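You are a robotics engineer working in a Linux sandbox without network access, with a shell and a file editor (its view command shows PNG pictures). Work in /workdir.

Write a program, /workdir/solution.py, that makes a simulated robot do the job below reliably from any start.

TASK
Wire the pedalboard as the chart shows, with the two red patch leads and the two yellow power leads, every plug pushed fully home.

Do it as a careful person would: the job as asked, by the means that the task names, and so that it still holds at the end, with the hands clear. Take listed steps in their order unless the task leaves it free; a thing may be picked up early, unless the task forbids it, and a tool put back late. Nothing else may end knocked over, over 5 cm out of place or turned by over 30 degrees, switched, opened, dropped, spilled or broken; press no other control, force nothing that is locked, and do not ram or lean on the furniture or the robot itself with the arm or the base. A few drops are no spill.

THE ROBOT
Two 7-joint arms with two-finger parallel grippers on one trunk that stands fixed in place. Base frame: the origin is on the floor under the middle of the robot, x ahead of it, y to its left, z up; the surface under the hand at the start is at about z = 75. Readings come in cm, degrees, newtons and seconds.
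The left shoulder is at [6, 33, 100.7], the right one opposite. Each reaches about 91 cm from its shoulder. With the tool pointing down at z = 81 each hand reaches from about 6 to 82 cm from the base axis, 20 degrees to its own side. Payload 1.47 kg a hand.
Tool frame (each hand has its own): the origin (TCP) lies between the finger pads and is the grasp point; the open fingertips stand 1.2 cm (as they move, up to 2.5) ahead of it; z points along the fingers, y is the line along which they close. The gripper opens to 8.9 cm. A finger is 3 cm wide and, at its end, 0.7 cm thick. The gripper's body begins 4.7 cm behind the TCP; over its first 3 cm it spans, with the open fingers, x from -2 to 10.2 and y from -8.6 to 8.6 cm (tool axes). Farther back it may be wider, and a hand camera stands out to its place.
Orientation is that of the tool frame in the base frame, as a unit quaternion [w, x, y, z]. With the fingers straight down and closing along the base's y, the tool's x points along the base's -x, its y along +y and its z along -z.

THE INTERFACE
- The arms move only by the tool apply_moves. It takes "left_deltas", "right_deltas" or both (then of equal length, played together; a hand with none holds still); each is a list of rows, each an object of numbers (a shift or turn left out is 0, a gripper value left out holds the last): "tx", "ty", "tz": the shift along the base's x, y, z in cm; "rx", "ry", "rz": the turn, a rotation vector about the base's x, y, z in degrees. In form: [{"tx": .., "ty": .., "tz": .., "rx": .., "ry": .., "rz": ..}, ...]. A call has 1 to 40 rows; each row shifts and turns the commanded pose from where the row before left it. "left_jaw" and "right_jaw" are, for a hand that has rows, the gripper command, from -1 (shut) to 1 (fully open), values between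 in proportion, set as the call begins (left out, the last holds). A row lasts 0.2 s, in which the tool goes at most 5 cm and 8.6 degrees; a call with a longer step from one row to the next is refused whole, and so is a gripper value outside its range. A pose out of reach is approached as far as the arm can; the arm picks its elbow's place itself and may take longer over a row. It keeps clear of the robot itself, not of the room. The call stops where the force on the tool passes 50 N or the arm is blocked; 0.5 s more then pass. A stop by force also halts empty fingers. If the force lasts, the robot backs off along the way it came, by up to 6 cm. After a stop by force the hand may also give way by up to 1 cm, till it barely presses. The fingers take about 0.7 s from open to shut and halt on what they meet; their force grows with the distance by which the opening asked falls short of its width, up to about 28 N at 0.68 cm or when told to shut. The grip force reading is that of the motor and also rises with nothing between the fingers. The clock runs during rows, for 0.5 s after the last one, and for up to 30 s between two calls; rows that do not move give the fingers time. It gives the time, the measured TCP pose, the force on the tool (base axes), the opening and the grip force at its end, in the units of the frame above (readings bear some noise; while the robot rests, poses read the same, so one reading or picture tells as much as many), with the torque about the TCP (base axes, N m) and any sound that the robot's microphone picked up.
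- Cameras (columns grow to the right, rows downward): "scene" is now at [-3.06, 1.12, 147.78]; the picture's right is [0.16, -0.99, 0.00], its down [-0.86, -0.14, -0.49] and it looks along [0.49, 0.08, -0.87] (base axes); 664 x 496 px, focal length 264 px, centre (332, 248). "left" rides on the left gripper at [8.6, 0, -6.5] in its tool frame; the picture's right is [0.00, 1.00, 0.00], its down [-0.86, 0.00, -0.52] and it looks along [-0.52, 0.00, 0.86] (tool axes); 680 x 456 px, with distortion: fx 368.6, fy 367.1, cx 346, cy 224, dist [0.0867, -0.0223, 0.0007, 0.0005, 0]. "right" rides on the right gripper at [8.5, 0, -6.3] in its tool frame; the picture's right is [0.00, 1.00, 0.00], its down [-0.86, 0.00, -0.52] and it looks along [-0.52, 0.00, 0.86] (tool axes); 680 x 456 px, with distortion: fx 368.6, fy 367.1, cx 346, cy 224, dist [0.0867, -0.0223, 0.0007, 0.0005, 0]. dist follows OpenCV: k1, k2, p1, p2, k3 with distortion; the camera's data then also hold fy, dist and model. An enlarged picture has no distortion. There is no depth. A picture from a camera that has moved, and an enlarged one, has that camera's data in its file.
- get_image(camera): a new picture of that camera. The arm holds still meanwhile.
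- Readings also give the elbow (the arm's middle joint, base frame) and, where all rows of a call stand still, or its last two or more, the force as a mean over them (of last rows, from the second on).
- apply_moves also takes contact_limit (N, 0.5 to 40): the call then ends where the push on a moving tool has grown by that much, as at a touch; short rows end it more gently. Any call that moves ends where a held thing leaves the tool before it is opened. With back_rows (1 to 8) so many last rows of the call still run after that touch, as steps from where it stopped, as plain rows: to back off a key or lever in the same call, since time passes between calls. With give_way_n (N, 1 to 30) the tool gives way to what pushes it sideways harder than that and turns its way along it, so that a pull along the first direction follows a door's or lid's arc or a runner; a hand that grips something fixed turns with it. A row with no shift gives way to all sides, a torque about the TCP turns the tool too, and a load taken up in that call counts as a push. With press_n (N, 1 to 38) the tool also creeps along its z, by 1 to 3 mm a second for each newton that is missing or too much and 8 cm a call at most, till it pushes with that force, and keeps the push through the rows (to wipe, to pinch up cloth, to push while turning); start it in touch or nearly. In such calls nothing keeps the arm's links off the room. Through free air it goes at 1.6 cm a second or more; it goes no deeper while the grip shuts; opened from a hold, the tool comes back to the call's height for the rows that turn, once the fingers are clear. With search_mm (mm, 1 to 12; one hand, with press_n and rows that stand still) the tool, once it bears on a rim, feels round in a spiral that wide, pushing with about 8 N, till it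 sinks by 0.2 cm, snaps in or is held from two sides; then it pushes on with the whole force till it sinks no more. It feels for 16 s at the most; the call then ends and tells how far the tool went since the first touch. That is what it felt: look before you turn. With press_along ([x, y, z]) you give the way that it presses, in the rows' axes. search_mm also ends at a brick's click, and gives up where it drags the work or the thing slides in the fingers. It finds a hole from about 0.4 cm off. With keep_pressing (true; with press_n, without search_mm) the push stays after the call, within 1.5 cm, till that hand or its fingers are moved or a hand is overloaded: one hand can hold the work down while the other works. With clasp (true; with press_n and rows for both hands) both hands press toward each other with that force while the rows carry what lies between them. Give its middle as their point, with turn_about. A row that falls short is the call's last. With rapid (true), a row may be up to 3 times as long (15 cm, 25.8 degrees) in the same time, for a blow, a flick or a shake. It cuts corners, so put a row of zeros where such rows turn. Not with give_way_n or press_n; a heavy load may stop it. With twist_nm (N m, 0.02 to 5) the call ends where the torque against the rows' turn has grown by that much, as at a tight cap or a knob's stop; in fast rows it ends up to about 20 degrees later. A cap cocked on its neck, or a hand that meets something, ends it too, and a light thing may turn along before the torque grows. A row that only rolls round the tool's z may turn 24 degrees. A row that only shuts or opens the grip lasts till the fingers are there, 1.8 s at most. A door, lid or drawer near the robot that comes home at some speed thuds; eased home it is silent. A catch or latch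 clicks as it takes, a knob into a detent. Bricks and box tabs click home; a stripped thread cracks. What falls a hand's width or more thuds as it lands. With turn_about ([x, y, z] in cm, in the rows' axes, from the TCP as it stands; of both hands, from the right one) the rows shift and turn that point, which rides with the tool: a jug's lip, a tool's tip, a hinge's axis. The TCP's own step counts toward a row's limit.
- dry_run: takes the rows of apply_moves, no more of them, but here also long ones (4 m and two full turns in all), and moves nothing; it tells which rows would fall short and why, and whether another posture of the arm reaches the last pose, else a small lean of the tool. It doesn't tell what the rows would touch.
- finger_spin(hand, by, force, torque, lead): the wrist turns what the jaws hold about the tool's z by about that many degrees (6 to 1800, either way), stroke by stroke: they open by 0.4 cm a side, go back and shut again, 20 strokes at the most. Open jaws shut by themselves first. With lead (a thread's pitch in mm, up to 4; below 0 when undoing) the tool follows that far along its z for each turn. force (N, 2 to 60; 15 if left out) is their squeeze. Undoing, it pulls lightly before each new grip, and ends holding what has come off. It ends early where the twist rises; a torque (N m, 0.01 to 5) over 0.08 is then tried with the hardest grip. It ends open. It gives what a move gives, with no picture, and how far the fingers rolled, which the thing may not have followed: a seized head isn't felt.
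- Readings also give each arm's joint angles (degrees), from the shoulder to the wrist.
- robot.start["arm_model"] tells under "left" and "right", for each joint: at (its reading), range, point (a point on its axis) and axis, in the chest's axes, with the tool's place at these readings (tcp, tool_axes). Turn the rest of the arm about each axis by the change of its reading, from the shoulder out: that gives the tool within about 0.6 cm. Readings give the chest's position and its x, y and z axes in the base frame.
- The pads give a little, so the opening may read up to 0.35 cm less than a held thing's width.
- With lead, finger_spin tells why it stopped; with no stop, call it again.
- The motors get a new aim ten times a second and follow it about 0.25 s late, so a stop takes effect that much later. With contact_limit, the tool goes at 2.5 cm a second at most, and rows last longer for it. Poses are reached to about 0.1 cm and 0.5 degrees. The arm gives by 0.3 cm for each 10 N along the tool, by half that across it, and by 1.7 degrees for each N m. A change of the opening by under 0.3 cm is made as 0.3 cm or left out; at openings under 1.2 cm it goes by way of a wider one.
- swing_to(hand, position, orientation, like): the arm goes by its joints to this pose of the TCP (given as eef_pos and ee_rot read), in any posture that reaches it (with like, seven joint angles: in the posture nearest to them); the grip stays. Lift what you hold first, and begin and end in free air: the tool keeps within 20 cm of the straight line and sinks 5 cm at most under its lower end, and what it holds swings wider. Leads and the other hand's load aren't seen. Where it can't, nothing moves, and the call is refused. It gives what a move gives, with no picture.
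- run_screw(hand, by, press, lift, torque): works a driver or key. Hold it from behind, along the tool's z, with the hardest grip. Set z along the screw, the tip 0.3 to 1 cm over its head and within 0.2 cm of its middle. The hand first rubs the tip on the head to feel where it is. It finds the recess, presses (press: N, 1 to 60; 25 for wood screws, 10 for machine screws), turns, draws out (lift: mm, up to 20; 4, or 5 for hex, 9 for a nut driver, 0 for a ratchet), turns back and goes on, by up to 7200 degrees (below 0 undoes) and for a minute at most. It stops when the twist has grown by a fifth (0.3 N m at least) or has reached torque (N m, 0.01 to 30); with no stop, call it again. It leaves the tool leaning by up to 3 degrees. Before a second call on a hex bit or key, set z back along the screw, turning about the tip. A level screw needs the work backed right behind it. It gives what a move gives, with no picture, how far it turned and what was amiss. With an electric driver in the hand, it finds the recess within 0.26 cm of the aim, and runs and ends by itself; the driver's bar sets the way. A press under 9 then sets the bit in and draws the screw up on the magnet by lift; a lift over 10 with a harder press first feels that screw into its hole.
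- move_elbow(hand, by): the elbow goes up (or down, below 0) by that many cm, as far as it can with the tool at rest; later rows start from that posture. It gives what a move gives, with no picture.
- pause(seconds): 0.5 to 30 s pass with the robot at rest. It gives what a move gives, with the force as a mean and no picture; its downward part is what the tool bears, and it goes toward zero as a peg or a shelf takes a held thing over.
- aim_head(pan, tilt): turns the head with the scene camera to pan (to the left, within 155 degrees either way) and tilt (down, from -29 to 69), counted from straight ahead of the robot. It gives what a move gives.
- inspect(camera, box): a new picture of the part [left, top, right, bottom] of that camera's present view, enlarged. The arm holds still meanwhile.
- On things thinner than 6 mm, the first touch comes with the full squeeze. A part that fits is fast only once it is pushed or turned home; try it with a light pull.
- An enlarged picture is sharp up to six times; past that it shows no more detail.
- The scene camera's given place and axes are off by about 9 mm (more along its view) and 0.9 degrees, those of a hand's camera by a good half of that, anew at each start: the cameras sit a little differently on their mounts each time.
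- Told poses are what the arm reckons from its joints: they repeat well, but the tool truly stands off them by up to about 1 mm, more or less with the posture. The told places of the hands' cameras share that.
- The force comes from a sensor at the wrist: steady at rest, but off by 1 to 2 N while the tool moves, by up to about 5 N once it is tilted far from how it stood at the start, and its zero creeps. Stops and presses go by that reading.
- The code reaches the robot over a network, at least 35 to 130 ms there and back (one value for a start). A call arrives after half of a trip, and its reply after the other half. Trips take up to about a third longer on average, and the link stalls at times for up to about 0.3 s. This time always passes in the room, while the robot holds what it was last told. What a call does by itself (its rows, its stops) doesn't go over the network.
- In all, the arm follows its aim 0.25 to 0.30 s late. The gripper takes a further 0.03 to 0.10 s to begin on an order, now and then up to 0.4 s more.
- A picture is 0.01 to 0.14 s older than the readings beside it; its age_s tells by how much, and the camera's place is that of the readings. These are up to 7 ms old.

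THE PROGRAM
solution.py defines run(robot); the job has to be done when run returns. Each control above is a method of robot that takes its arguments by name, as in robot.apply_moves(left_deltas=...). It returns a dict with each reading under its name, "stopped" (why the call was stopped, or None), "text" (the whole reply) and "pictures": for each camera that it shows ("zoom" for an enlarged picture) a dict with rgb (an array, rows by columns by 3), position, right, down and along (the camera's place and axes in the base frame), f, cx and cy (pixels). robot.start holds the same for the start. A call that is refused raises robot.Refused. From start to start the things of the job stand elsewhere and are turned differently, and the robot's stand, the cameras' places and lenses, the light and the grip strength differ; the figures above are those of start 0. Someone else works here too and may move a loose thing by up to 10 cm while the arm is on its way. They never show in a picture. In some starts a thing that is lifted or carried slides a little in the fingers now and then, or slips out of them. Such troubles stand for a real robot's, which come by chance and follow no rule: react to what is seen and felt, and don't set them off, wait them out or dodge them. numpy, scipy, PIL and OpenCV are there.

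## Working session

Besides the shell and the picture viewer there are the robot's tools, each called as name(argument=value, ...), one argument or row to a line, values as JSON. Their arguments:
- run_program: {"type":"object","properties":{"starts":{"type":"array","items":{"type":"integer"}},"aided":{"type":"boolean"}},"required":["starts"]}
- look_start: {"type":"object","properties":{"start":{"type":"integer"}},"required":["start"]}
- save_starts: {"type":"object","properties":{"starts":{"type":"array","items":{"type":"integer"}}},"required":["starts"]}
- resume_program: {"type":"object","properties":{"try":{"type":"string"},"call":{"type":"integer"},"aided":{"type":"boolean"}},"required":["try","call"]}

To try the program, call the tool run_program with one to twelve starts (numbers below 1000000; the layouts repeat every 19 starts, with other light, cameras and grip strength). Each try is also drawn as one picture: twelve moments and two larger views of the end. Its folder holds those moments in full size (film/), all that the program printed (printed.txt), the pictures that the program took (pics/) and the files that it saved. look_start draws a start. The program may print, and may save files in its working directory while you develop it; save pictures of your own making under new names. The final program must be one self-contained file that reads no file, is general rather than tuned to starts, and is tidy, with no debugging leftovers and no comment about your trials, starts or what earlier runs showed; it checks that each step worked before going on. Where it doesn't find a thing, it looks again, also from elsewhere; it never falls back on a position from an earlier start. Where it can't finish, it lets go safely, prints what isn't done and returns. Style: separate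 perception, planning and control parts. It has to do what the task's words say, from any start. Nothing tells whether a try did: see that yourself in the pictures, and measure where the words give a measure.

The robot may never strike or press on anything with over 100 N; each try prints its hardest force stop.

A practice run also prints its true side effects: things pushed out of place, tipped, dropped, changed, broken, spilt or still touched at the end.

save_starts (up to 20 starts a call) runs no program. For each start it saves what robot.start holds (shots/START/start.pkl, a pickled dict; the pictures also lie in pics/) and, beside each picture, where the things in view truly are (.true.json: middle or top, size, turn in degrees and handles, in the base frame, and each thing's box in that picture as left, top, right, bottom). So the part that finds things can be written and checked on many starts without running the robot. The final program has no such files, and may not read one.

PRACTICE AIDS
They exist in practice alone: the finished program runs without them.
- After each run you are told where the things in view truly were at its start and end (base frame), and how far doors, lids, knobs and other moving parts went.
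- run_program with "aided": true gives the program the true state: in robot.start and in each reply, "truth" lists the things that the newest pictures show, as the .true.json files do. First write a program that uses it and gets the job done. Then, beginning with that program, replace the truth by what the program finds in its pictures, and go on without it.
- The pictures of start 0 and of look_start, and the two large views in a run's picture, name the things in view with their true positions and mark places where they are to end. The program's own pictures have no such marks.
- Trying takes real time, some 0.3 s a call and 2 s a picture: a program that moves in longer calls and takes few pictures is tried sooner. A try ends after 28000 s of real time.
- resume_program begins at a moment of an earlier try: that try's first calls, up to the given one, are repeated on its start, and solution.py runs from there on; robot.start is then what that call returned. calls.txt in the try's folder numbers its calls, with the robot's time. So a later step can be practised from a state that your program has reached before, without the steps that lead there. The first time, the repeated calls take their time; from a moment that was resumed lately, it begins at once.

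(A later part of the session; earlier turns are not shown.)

```bash
cd /workdir && cat src/e_plan.py
```

```text
# ======================================================================================
# Planning: which plug next, with which hand, and by which way
#
# The cables are springy and the plugs roll. A short red lead is wired one end after the other.
# A long yellow one would whip about, so it is hung up and then held by both its plugs.
# ======================================================================================

SHOULDERS = {hand: np.array([6.0, 33.0 * SIDE[hand], 100.7]) for hand in HANDS}
EASY_YAW = {hand: -40.0 * SIDE[hand] for hand in HANDS}      # the middle of a wrist's range
PARKED = {hand: Pose(np.array([30.0, 48.0 * SIDE[hand], 108.0]), -70.0 * SIDE[hand])
          for hand in HANDS}
PARKED_JOINTS = [15.0, -47.0, -29.0, 130.0, -21.0, 92.0, -77.0]      # with the elbow drawn back
HOVER_HEIGHT = 13.5       # of the TCP: the fingertips pass over the knobs
CARRY_HEIGHT = 18.0       # of the TCP: a held lead's cable passes over the others
LOW_TIPS = 0.1            # height of the fingertips in a grasp on the table
HIGH_TIPS = 0.45          # the same where they have to shut above a cable
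STAND_OFF = 1.5           # between a plug's tip and its socket before it goes in
HANG = np.array([0.0, 7.0, 36.0])      # from the far plug of a hanging lead to the left hand

# Points on the hand, with the fingers nearly shut: toward the camera, across, above the tips.
HAND_POINTS = np.array(
    [(x, side * y, h)
     for h, depth, y in ((0, 1.5, 2.1), (3, 1.6, 3.3), (5, 2.0, 4.3), (7.2, 2.0, 4.7))
     for x in (-depth, 0, depth) for side in (-1, -0.5, 0, 0.5, 1)]
    + [(x, y, 7.4) for x in (4, 6, 8, 10.3) for y in (-2.6, 0, 2.6)])


@dataclass
class Grasp:
    """A hand's pose on a lead's plug or, without one, on its cable; and the fingers' opening.

    A grasp is `backward` where the plug's tip points away from the hand's camera.
    """
    lead: Lead
    plug: Plug
    hand: str
    pose: Pose
    opening: float
    backward: bool
    cost: float

    @property
    def socket(self):
        return self.plug and self.plug.socket


@dataclass
class Step:
    """Take hold of a lead, carry it along `way`, and put each hand's plug into its socket.

    Without sockets the way ends on the table; without a way the plug is only pushed on in its
    socket. `spot` is where the way is to leave the lead's other plug.
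    """
    grasp: Grasp
    way: list
    cost: float
    sockets: dict = None
    spot: np.ndarray = None


# ---- poses ----

def hover_pose(board, pose, height=HOVER_HEIGHT):
    return pose.at_height(board.table + height)


def grasp_pose(point, yaw, tips):
    """The pose with the fingers round a point and their tips at the level `tips`."""
    return Pose(np.r_[point[:2], tips + FINGER_REACH], yaw)


def grip_point(plug):
    return plug.at(plug.kind.barrel - GRIP_SETBACK)


def plug_in_hand(plug, pose):
    """A plug in the frame of the tool that has shut on it, centred between the pads."""
    neck, axis = (plug.neck - pose.position) @ pose.axes, plug.axis @ pose.axes
    return Plug(plug.kind, neck * [1, 0, 1], unit(axis * [1, 0, 1]))


def aimed_pose(board, hand, held, socket, distance=STAND_OFF):
    """The tool pose that points a held plug straight at a socket, its tip that far from it.

    At a far socket the hand leans toward its shoulder, which only rolls the plug.
    """
    facing, hole = np.sign(held.axis[0]), board.socket(socket)
    yaw = EASY_YAW[hand] + wrap(board.yaw + 90 * (1 - facing) - EASY_YAW[hand])
    lean = -25.0 * facing * SIDE[hand] * ramp(gap(hole, SHOULDERS[hand]), 65, 75)
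    pose = Pose(np.zeros(3), yaw, facing * np.degrees(np.arcsin(held.axis[2])), lean)
    return pose.shifted(hole - distance * board.inward - pose.place(held).tip)


def viewing_pose(target, yaw, tilt, distance):
    """The tool pose from which the hand's camera looks at a point from that distance."""
    axes = Pose(target, yaw, tilt).axes
    return Pose(target - axes @ (distance * CAMERA_AXES[2] + CAMERA), yaw, tilt)


def watching_pose(board, hand, socket):
    """The pose from which a hand sees a socket and the plug before it from the side."""
    side = SIDE[hand]
    pose = Pose(board.at(18.0, SOCKETS[socket][0] + 28.5 * side, SOCKET_HEIGHT + 19.0),
                board.yaw + 90 * side, -20.0)
    return pose.shifted(-pose.axes @ CAMERA)


def calibration_pose(board, hand, number):
    """One of six poses from which a hand's camera sees the sockets from different sides."""
    along, turn, tilt, distance = ((0, 0, -25, 30), (0, 0, -22, 19), (3, 45, -15, 20),
                                   (3, -15, -15, 20), (-5, 0, -2, 24), (0, 25, -30, 24))[number]
    side = SIDE[hand]
    middle = np.clip(10 * side - board.y / 2, -16, 16)
    return viewing_pose(board.at(0, middle + along * side, SOCKET_HEIGHT),
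                        board.yaw + (turn - 180) * side, tilt, distance)


def overview_pose(board, hand):
    """The pose from which a hand's camera sees the table before the board."""
    return viewing_pose(board.at(5.0, 11.0 * SIDE[hand]), board.yaw - 180 * SIDE[hand], 0.0, 48.0)


def way_between(board, start, goal):
    """Back from the board, up, across and down again."""
    back = start.shifted(-board.inward * max(0.0, 5.5 - board.local(start.position)[0]))
    return [back] + [hover_pose(board, pose, CARRY_HEIGHT) for pose in (back, goal)] + [goal]


# ---- what an arm can reach, and where the fingers have room ----

def reach_strain(hand, places):
    """How hard places are to reach with the fingers down: 0 at ease, 1 at about the limit."""
    distance = gap(places, SHOULDERS[hand])
    furthest = np.interp(places[..., 2], (85, 105, 120), (71, 64, 52))
    return np.maximum(np.maximum((distance - furthest + 14) / 14, (32 - distance) / 10), 0)


def reach_cost(hand, places):
    effort = reach_strain(hand, places)
    return 3 * effort ** 2 + 25 * ramp(effort, 0.8, 1.1)


def strain(hand, pose):
    """How awkward a pose is for an arm and its wrist, on the same scale."""
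    below_wrist = pose.position - 25.0 * pose.axes[:, 2] * [1, 1, 0]
    return max(reach_strain(hand, below_wrist), (abs(pose.yaw - EASY_YAW[hand]) - 110) / 55)


def wrist_poses(point, yaw, tips):
    """The hands and poses in reach that lay the fingers along a line, also the other way round."""
    for hand, halves in itertools.product(HANDS, range(-2, 3)):
        pose = grasp_pose(point, wrap(yaw) + 180.0 * halves, tips)
        if strain(hand, pose) < 1.2:
            yield hand, pose, halves % 2 == 1


def board_clearance(survey, pose):
    """Least distance between a hand that stands on the table and the board with its plugs."""
    points = (pose.position - UP * FINGER_REACH + HAND_POINTS[:, :1] * heading(pose.yaw)
              + HAND_POINTS[:, 1:2] * heading(pose.yaw + 90) + HAND_POINTS[:, 2:] * UP)
    u, v, h = survey.board.local(points).T
    least = np.maximum(u - 0.3, abs(v) - BOARD_HALF_LENGTH).min()
    for name in survey.proud:
        place, kind = SOCKETS[name]
        outside = [u - kind.barrel - kind.boot, abs(v - place) - kind.radius,
                   h - SOCKET_HEIGHT - kind.radius]
        least = min(least, np.max(outside, axis=0).min())
    return least


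def lead_chain(lead):
    """Points along a whole lead, from tip to tip, with their radii."""
    kind = lead.kind
    along = np.arange(-kind.boot, kind.barrel + kind.shaft, 0.4)
    radii = np.where((along < 0) | (along > kind.barrel), kind.shaft_radius, kind.radius)
    ends = [np.c_[plug.at(along), radii] for plug in lead.plugs]
    cable = np.c_[lead.cable, np.full(len(lead.cable), kind.cable_radius)]
    return np.concatenate([end[::-1] for end in ends[:1]] + [cable] + ends[1:])


def clutter(survey, without=None, near=None, spare=0.0):
    """Points on all leads, with their radii; left out are a lead, or its part round a point.

    The height of a cable in the air isn't seen, so it counts twice along the line of sight.
    """
    parts, table = [np.zeros((0, 4))], survey.board.table
    for lead in survey.leads:
        chain = lead_chain(lead)
        if lead is without:
            if near is None:
                continue
            run = np.r_[0, np.cumsum(gap(chain[1:], chain[:-1]))]
            nearest = np.linalg.norm(chain[:, :3] - near, axis=1).argmin()
            chain = chain[abs(run - run[nearest]) > spare]
        aloft = chain[(chain[:, 2] > table + 0.4) & (chain[:, 3] < 0.25)]
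        higher = np.minimum(aloft[:, 2:3] + 3, table + SOCKET_HEIGHT)
        parts += [chain, np.c_[survey.view.onto(aloft[:, :3], higher), aloft[:, 3]]]
    return np.concatenate(parts)


def loose_plugs(survey, without):
    """The middles of the plugs that lie on the table, but for those of one lead."""
    return np.reshape([grip_point(plug) for lead in survey.leads if lead is not without
                       for plug in lead.plugs if not plug.socket], (-1, 3))


def nearest_gap(places, things):
    return np.min(gap(places[..., None, :], things), axis=-1, initial=9.0)


def finger_room(things, point, yaw, opening, tips):
    """Least distance between things and the patch that the fingers come down on and sweep."""
    things = things[things[:, 2] + things[:, 3] > tips]
    offsets = things[:, :3] - point
    along = abs(offsets @ heading(yaw)) - FINGER_HALF_WIDTH
    across = abs(offsets @ heading(yaw + 90)) - opening / 2 - FINGER_THICKNESS
    outside = np.hypot(np.maximum(along, 0), np.maximum(across, 0))
    return np.min(outside + np.minimum(np.maximum(along, across), 0) - things[:, 3], initial=5.0)


def ground_cost(survey, things, places):
    """What it costs to have a plug lie at each of these places: 0 in the clear."""
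    u, v, _ = np.moveaxis(survey.board.local(places), -1, 0)
    room = nearest_gap(places, things)
    return (12 * ramp(room, 3.6, 1.6) + 3 * ramp(room, 8.0, 3.0) + ramp(u, 13, 9)
            + 12 * ramp(u, 8, 4) + 12 * ramp(abs(v), 22, 30)
            + 8 * ramp(survey.table.inland(places), 6.0, 2.0))


def open_ground(survey, things):
    """Places before the board, and the cost of having a plug at each."""
    places = survey.board.at(*(grid.ravel() for grid in np.mgrid[10:25.0, -26:26.0]))
    return places, ground_cost(survey, things, places)


# ---- grasps ----

def standing_grasps(survey, lead, plug, point, yaw, tips, opening, cost):
    """The grasps with the fingers at a place on the table that keep the hand off the board."""
    grasps = []
    for hand, pose, backward in wrist_poses(point, yaw, survey.board.table + tips):
        margin = board_clearance(survey, pose)
        if margin > 0.4:
            extra = 2 * ramp(margin, 1.5, 0.4) + 3 * strain(hand, pose) ** 2
            grasps.append(Grasp(lead, plug, hand, pose, opening, backward, cost + extra))
    return grasps


def plug_grasps(survey, lead, plug):
    """The ways to take a plug by its barrel, on the table or in its socket.

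    In a tight place a finger comes down close beside it, and may roll a neighbour aside a little.
    """
    kind, point, yaw = plug.kind, grip_point(plug), yaw_of(plug.axis)
    things = clutter(survey, lead, point, kind.shaft + GRIP_SETBACK + 0.5)
    things, fits = things[gap(things, point) < 5], []
    if plug.socket:
        tips, opening = SOCKET_HEIGHT - kind.radius - 0.2, 2 * kind.radius + 1.0
        room = finger_room(things, point, yaw, opening, survey.board.table + tips)
        return [Grasp(lead, plug, hand, pose, opening, backward,
                      6 * ramp(room, 0.3, -0.5) + 3 * strain(hand, pose) ** 2)
                for hand, pose, backward in wrist_poses(point, yaw, survey.board.table + tips)]
    for tips, left, right in itertools.product((LOW_TIPS, min(HIGH_TIPS, kind.radius - 0.11)),
                                               (0.7, 0.4, 0.15), (0.7, 0.4, 0.15)):
        middle = point + (left - right) / 2 * heading(yaw + 90)
        opening = 2 * kind.radius + left + right
        room = finger_room(things, middle, yaw, opening, survey.board.table + tips)
        cost = (2 * ramp(room, 1.0, 0.2) + 6 * ramp(room, 0.2, -0.2) + 2 * (tips > LOW_TIPS)
                + ramp(np.array([left, right]), 0.7, 0.15) ** 2 @ (1.5, 1.5))
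        fits += [(middle, yaw, tips, opening, cost)] * bool(room > -0.2)
    return fits and standing_grasps(survey, lead, plug, *min(fits, key=lambda fit: fit[-1]))


def firm(grasp):
    """Whether the fingertips reach far enough down a plug's sides to carry it high."""
    return grasp.pose.position[2] - FINGER_REACH < grasp.plug.neck[2] - 0.2


def pinches(survey, lead, index):
    """The ways to pinch a lead's cable at one of its points, which is enough to drag it."""
    point, yaw = lead.cable[index], yaw_of(lead.cable[index + 2] - lead.cable[index - 2])
    room = finger_room(clutter(survey, lead, point, 4.0), point, yaw, 1.4, survey.board.table)
    if room < 0 or survey.table.inland(point) < 1.5:
        return []
    return standing_grasps(survey, lead, None, point, yaw, 0.0, 1.4, 3 + 4 * ramp(room, 1, 0))


def start_pose(board, grasp):
    """Where a hand's way begins: on the table, or before the socket that it has drawn from."""
    way_out = bool(grasp.socket) * (STAND_OFF + grasp.lead.kind.shaft)
    return grasp.pose.shifted(-way_out * board.inward)


# ---- steps that wire a lead ----

def winding(lead, plug):
    """How far a lead turns in all, from its other end to this plug's tip (left is positive)."""
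    path = np.r_[lead.cable_from(plug)[::-1], [plug.tip]]
    return wrap(np.diff(yaw_of(np.diff(path, axis=0)))).sum()


def aimings(survey, lead, plug, socket):
    """The grasps that can bring a plug before a socket, each with the pose there and a cost."""
    for grasp in plug_grasps(survey, lead, plug):
        aimed = aimed_pose(survey.board, grasp.hand, plug_in_hand(plug, grasp.pose), socket)
        effort = strain(grasp.hand, aimed.shifted(survey.board.inward * (STAND_OFF + 2)))
        if effort < 1.3:
            yield grasp, aimed, (grasp.cost + 3 * grasp.backward + 3 * effort ** 2
                                 + 0.1 * abs(aimed.lean) + gap(plug.neck, aimed.position) / 15)


def finishes(survey, lead, plug, socket):
    """The ways to put in the loose plug of a lead whose other end is in."""
    for grasp, aimed, cost in aimings(survey, lead, plug, socket):
        twisted = abs(winding(lead, plug) + aimed.yaw - grasp.pose.yaw) > 360
        way = way_between(survey.board, grasp.pose, aimed)
        yield Step(grasp, way, cost + 3 * twisted, {grasp.hand: socket})


def landing_cost(survey, lead, socket, curl):
    """How bad the place is that a short lead's free plug swings to when the other one goes in.

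    `curl` is the side to which the cable then bends away from the socket.
    """
    board, things, place = survey.board, clutter(survey, lead), SOCKETS[socket][0]
    rests = [board.at(12.4 + u, place + 13.6 * curl + v) for u in (-1, 0, 1) for v in (-1, 0, 1)]
    room = np.array([[finger_room(things, rest, board.yaw + 72 * curl, 2.4, board.table + tips)
                      for tips in (LOW_TIPS, HIGH_TIPS)] for rest in rests])
    cable = board.at(np.linspace(17, 13, 4), place + np.linspace(2, 11, 4) * curl)
    return (ramp(room, 0.4, -0.6).mean(0) @ (6, 12)
            + 7 * ramp(nearest_gap(cable, loose_plugs(survey, lead)).min(), 3.2, 1.8))


def layings(survey, lead, plug, socket, mate):
    """The ways to begin a short lead: hang it up, let its free plug down aside, and plug it in."""
    board, turning, costs = survey.board, winding(lead, plug), {}
    for curl in (1, -1):
        crossed = curl * (SOCKETS[mate][0] - SOCKETS[socket][0]) < 0
        costs[curl] = (landing_cost(survey, lead, socket, curl) + 2.5 * crossed
                       + 12 * ramp(curl * turning, 0, -120))
    for (grasp, aimed, cost), curl in itertools.product(aimings(survey, lead, plug, socket), costs):
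        spot = board.at(12.0, SOCKETS[socket][0] + 19 * curl)
        top = replace(aimed, position=spot + 9.0 * board.inward + 32.5 * UP)
        way = [hover_pose(board, start_pose(board, grasp), 24.0), top, top.shifted(-4 * UP),
               aimed.shifted(3 * UP), aimed]
        yield Step(grasp, way, cost + costs[curl] + 3 * strain(grasp.hand, top) ** 2,
                   {grasp.hand: socket}, spot)


def lifted_pose(board, pose):
    return replace(hover_pose(board, pose, CARRY_HEIGHT), tilt=0.0, lean=0.0)


def way_out(survey, grasp):
    """How a hand first gets its lead out from under wired ones, low over the table; and a cost."""
    board, start, chain = survey.board, start_pose(survey.board, grasp), lead_chain(grasp.lead)
    loops = [other.cable for other in survey.leads if other.sockets and other is not grasp.lead]
    above = [loop for loop in loops if nearest_gap(chain, loop).min() < 0.6]
    if grasp.socket or not above:
        return [start], 0.0
    length = 7.0 + np.max((start.position - np.concatenate(above)) @ board.inward, initial=-7.0)
    way = [start.shifted(2.5 * UP - out * board.inward) for out in (0, length)]
    if nearest_gap(np.linspace(way[0].position, way[1].position), np.concatenate(loops)).min() < 1.2:
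        return [start], 14.0
    return way, 2.0


def hanging_place(board, hand):
    """Where a long lead's far plug is to hang from a hand: ahead of the robot, over the table."""
    x, _, z = board.at(19.0, 0.0, 18.6)
    return np.array([x, 4.0 * SIDE[hand], z])


def hanging_way(board, grasp, start):
    """The way on which a hand lifts a long lead clear of the table, its plug pointing outward."""
    side, facing = SIDE[grasp.hand], -1 if grasp.backward else 1
    top = Pose(hanging_place(board, grasp.hand) + HANG * [1, side, 1],
               90.0 * side * facing, -35.0 * facing)
    lifted = lifted_pose(board, start)
    return [lifted, lifted.shifted((top.position - lifted.position) * [0.3, 0.3, 0.65]), top]


def catching_pose(hand, neck, short=0.0):
    """The pose with level fingers round a power plug that hangs tip down, or that much short."""
    pose = Pose(grip_point(Plug(POWER, neck, -UP)), 75.0 * SIDE[hand], -90.0)
    return pose.shifted(-(FINGER_REACH - 1.2 + short) * pose.axes[:, 2])


def spread_pose(hand, pose, place):
    """The pose, fingers down again, in which a hand holds its end of a lead caught at a place."""
    return Pose(place + [0.0, 13.0 * SIDE[hand], 2.0], pose.yaw)


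def touching(survey, lead):
    """The kinds of the loose leads that lie on or under this one."""
    return [other.kind for other in survey.leads if other is not lead and not other.sockets
            and nearest_gap(lead_chain(lead), lead_chain(other)).min() < 0.8]


def two_handed(survey, lead, plug, link):
    """The ways to begin a long lead at this plug, for both hands to wire it together.

    It ends up as a plain loop where the hand takes the end that curls toward its own side.
    """
    sockets = dict(zip(HANDS, sorted(link, key=lambda name: -SOCKETS[name][0])))
    for grasp in plug_grasps(survey, lead, plug):
        way, cost = way_out(survey, grasp)
        way += hanging_way(survey.board, grasp, way[-1])
        cost += (grasp.cost + 4 * grasp.backward + 8 * len(touching(survey, lead))
                 + 3 * ramp(SIDE[grasp.hand] * winding(lead, plug), 0, 120)
                 + 30 * (not firm(grasp)) + 3 * ramp(survey.table.inland(plug.neck), 8, 2)
                 + reach_cost(grasp.hand, way[-2].position))
        yield Step(grasp, way, cost, sockets, hanging_place(survey.board, grasp.hand))


def span(link):
    return abs(SOCKETS[link[0]][0] - SOCKETS[link[1]][0])


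def loop_ground(board, link):
    """Points of the table that a link's lead will hang over."""
    (left, kind), (right, _) = SOCKETS[link[0]], SOCKETS[link[1]]
    reach = 4 + np.sqrt(kind.cable ** 2 - span(link) ** 2) / 2
    across = np.linspace(left, right, int(span(link)))
    return board.at(*np.meshgrid(np.arange(4, reach), across)).reshape(-1, 3)


def open_links(survey, links):
    """The links that no lead makes yet."""
    return [link for link in links
            if not any(set(lead.sockets) == set(link) for lead in survey.leads)]


def wait_cost(link, todo):
    """Short links come first, so that the long leads come to lie on top; above all the red."""
    low, high = sorted(SOCKETS[name][0] for name in link)
    return sum(16.0 if SOCKETS[other[0]][1] is JACK and low < SOCKETS[other[0]][0] < high else 3.0
               for other in todo if span(other) < span(link) - 1)


def haul_cost(survey, lead, link, todo):
    """What it costs in carrying to give that link to this lead rather than to the other one."""
    def haul(lead, link):
        return gap(lead.cable.mean(0), sum(map(survey.board.socket, link)) / 2) ** 2 / 100

    costs = [haul(lead, link) + haul(other, second) - haul(lead, second) - haul(other, link)
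             for other in survey.leads if other is not lead and other.kind is lead.kind
             for second in todo if second != link and SOCKETS[second[0]][1] is lead.kind]
    return np.clip(max(costs, default=0.0), 0, 8)


def burial_cost(survey, lead, link):
    """What it costs that this link's lead will hang over others that have yet to be taken.

    A red loop stays in the air, so a yellow lead beneath needs only one plug that is clear of it.
    """
    ground, cost = loop_ground(survey.board, link), 0.0
    for other in survey.leads:
        if other is lead or other.sockets:
            continue
        if lead.kind is POWER:
            cost += 24 * ramp(nearest_gap(lead_chain(other), ground), 1.5, 0.5).mean() ** 0.5
        elif other.kind is POWER:
            clearest = max(nearest_gap(grip_point(plug), ground) for plug in other.plugs)
            cost += 18 * ramp(clearest, 3.0, 2.0)
    return cost


def wiring_steps(survey, links):
    """Steps that finish a lead, begin one, or begin a begun one anew, each with an extra cost."""
    todo, begun = open_links(survey, links), any(len(lead.sockets) == 1 for lead in survey.leads)
    for lead, link in itertools.product(survey.leads, todo):
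        if (SOCKETS[link[0]][1] is not lead.kind or len(lead.sockets) == 2
                or any(name in survey.proud and name not in lead.sockets for name in link)):
            continue
        choice = (wait_cost(link, todo) + haul_cost(survey, lead, link, todo)
                  + burial_cost(survey, lead, link))
        for plug in lead.plugs:
            extra = choice + (9 if plug.socket else 25 * begun)
            if lead.sockets and not plug.socket:
                extra, steps = 0, [step for socket, mate in (link, link[::-1]) if mate in lead.sockets
                                   for step in finishes(survey, lead, plug, socket)]
            elif lead.kind is POWER:
                steps = two_handed(survey, lead, plug, link)
            else:
                steps = [*layings(survey, lead, plug, *link), *layings(survey, lead, plug, *link[::-1])]
            yield from ((step, extra) for step in steps)


# ---- steps that clear the way ----

def outline(lead):
    """Five places along a lead: its plugs, and its cable at each quarter between them."""
    places = lead.cable[np.linspace(0, len(lead.cable) - 1, 5).astype(int)]
    places[[0, -1][:len(lead.plugs)]] = [grip_point(plug) for plug in lead.plugs]
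    return places


def dragged(lead, point, moves):
    """A lead's outline after each of these straight moves of a hand that holds it at a point.

    What lies near the hand goes with it, and the rest trails as a chain of rods does.
    """
    before, held = outline(lead), 4 * gap(lead.cable, point).argmin() / (len(lead.cable) - 1)
    after = np.tile(before, (len(moves), 1, 1))
    for share, k in itertools.product(np.linspace(0, 1, 9), np.argsort(abs(np.arange(5) - held))):
        if abs(k - held) < 0.8:
            after[:, k] = before[k] + share * moves
        else:
            leader = k + int(np.sign(held - k))
            rod = gap(before[k], before[leader]) * unit(after[:, k] - after[:, leader])
            after[:, k] = after[:, leader] + rod
    return after


def lying_cost(survey, lead, things, outlines):
    """What it costs to have a lead dragged into each of these outlines: 0 in the clear.

    One plug has to be fit to take; neither may stray over the table's edge or onto other leads.
    """
    plugs, travel = outlines[:, [0, -1]], gap(outlines, outline(lead))
    other_legs = np.linspace(outlines[:, [-1, 0]], outlines[:, [-2, 1]], 6)
    crowding = 12 * ramp(gap(plugs, other_legs).min(0), 3.6, 1.6)
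    stray = 0.2 * travel + 3 * ramp(travel, 0.3, 2.0)
    falling = ramp(survey.table.inland(outlines) - stray, 2.0, -1.0) * ramp(travel, 0.3, 2.0)
    shoving = ramp(nearest_gap(outlines, clutter(survey, lead)[::2]), 2.5, 1.0)
    return ((ground_cost(survey, things, plugs) + crowding)[:, :len(lead.plugs)].min(1)
            + falling @ (25, 5, 5, 5, 25) + 3 * (shoving * ramp(travel, 1, 4)).sum(1)
            + 3 * len(touching(survey, lead)) * np.minimum(travel.mean(1), 6)
            + 12 * ramp(survey.board.local(outlines)[..., 0].min(1), 3.5, 1.0))


def drags(survey, lead, reserved):
    """The ways to drag a loose lead low over the table, clear of all else and of `reserved`."""
    board, things = survey.board, clutter(survey, lead)[::2, :3]
    bearings, lengths = np.meshgrid(np.arange(0.0, 360.0, 15.0), (2, 3, 4, 6, 8, 10, 12, 15))
    moves = (heading(bearings) * lengths[..., None]).reshape(-1, 3)
    holds = ([plug_grasps(survey, lead, plug) for plug in lead.plugs]
             + [pinches(survey, lead, index) for index in range(6, len(lead.cable) - 6, 4)])
    for grasps in filter(None, holds):
        grasp = min(grasps, key=lambda each: each.cost)
        start = grasp.pose.shifted(0.3 * UP)
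        ends = start.position + moves
        track = np.linspace(start.position, ends, 7)[2:]
        costs = (lying_cost(survey, lead, np.r_[things, reserved],
                            dragged(lead, start.position, moves))
                 + 0.3 * lengths.ravel() + 6 * ramp(nearest_gap(track, things), 3.0, 1.0).max(0)
                 + 20 * ramp(survey.table.inland(ends), 4, 2) + reach_cost(grasp.hand, ends))
        end = start.shifted(moves[costs.argmin()])
        if board_clearance(survey, end) > 0.4:
            yield Step(grasp, [start, end], costs.min() + grasp.cost)


def lies_well(survey, lead, reserved):
    """Whether a loose lead has a plug that can be taken, also once `reserved` is taken up."""
    return any(firm(grasp) and nearest_gap(grip_point(plug), reserved) > 3.0
               for plug in lead.plugs for grasp in plug_grasps(survey, lead, plug))


def blocked_plugs(survey, lead):
    """The red plugs on the table that can't be taken only because this lead lies in the way."""
    without = replace(survey, leads=[other for other in survey.leads if other is not lead])
    return [plug for other in without.leads if other.kind is JACK for plug in other.plugs
            if not any(plug_grasps(survey, other, end) for end in other.plugs if not end.socket)
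            and not plug.socket and plug_grasps(without, other, plug)]


def clearing_steps(survey, links):
    """Steps that drag a loose lead which lies badly or is in the way, each with an extra cost."""
    todo, begun = open_links(survey, links), any(len(lead.sockets) == 1 for lead in survey.leads)
    for lead in survey.leads:
        if lead.sockets or not any(SOCKETS[link[0]][1] is lead.kind for link in todo):
            continue
        blocked = [grip_point(plug) for plug in blocked_plugs(survey, lead)]
        loops = [point for link in todo if SOCKETS[link[0]][1] is JACK and lead.kind is POWER
                 for point in loop_ground(survey.board, link)]
        reserved = np.reshape(blocked + loops, (-1, 3))
        extra = 3 if blocked else 3 + 14 * begun + 25 * lies_well(survey, lead, reserved)
        yield from ((step, extra) for step in drags(survey, lead, reserved))


def touching_pose(survey):
    """A hand and a pose with its fingertips on the barest part of the table."""
    places, _ = open_ground(survey, clutter(survey))
    room = np.minimum(nearest_gap(places, clutter(survey)), survey.table.inland(places))
    place = places[room.argmax()]
    hand = min(HANDS, key=lambda hand: reach_strain(hand, place))
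    return hand, grasp_pose(place, PARKED[hand].yaw, survey.board.table)


def resting_way(survey, lead, pose):
    """The way on which a hand lays the plug that it holds on clear table close by."""
    places, costs = open_ground(survey, clutter(survey, lead))
    place = places[(costs + 0.4 * gap(places, pose.position)).argmin()]
    return way_between(survey.board, pose, grasp_pose(place, pose.yaw, survey.board.table + 0.4))


# ---- the choice ----

def repeat_cost(step, old):
    """What a step costs on top for being like one that has been taken and has led back here."""
    new_pose, old_pose = step.grasp.pose, old.grasp.pose
    same_place = gap(new_pose.position, old_pose.position) < 1.5
    same_hold = step.grasp.hand == old.grasp.hand and abs(new_pose.yaw - old_pose.yaw) < 30
    if step.way and step.grasp.socket:
        return 3 * (old.spot is not None and gap(step.spot, old.spot) < 5) + same_place * same_hold
    return 3 * same_place * (1 + same_hold) + 2 * (not step.sockets and not old.sockets)


def next_steps(survey, links, unseated, taken):
    """All steps that may help now, best first; `unseated` are sockets whose plugs aren't home."""
    options = [(Step(grasp, [], grasp.cost, {grasp.hand: plug.socket}), -20)
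               for lead in survey.leads for plug in lead.plugs if plug.socket in unseated
               for grasp in plug_grasps(survey, lead, plug)]
    options += [*wiring_steps(survey, links), *clearing_steps(survey, links)]
    steps = [replace(step, cost=step.cost + extra + sum(repeat_cost(step, old) for old in taken))
             for step, extra in options]
    return sorted(steps, key=lambda step: step.cost)
```

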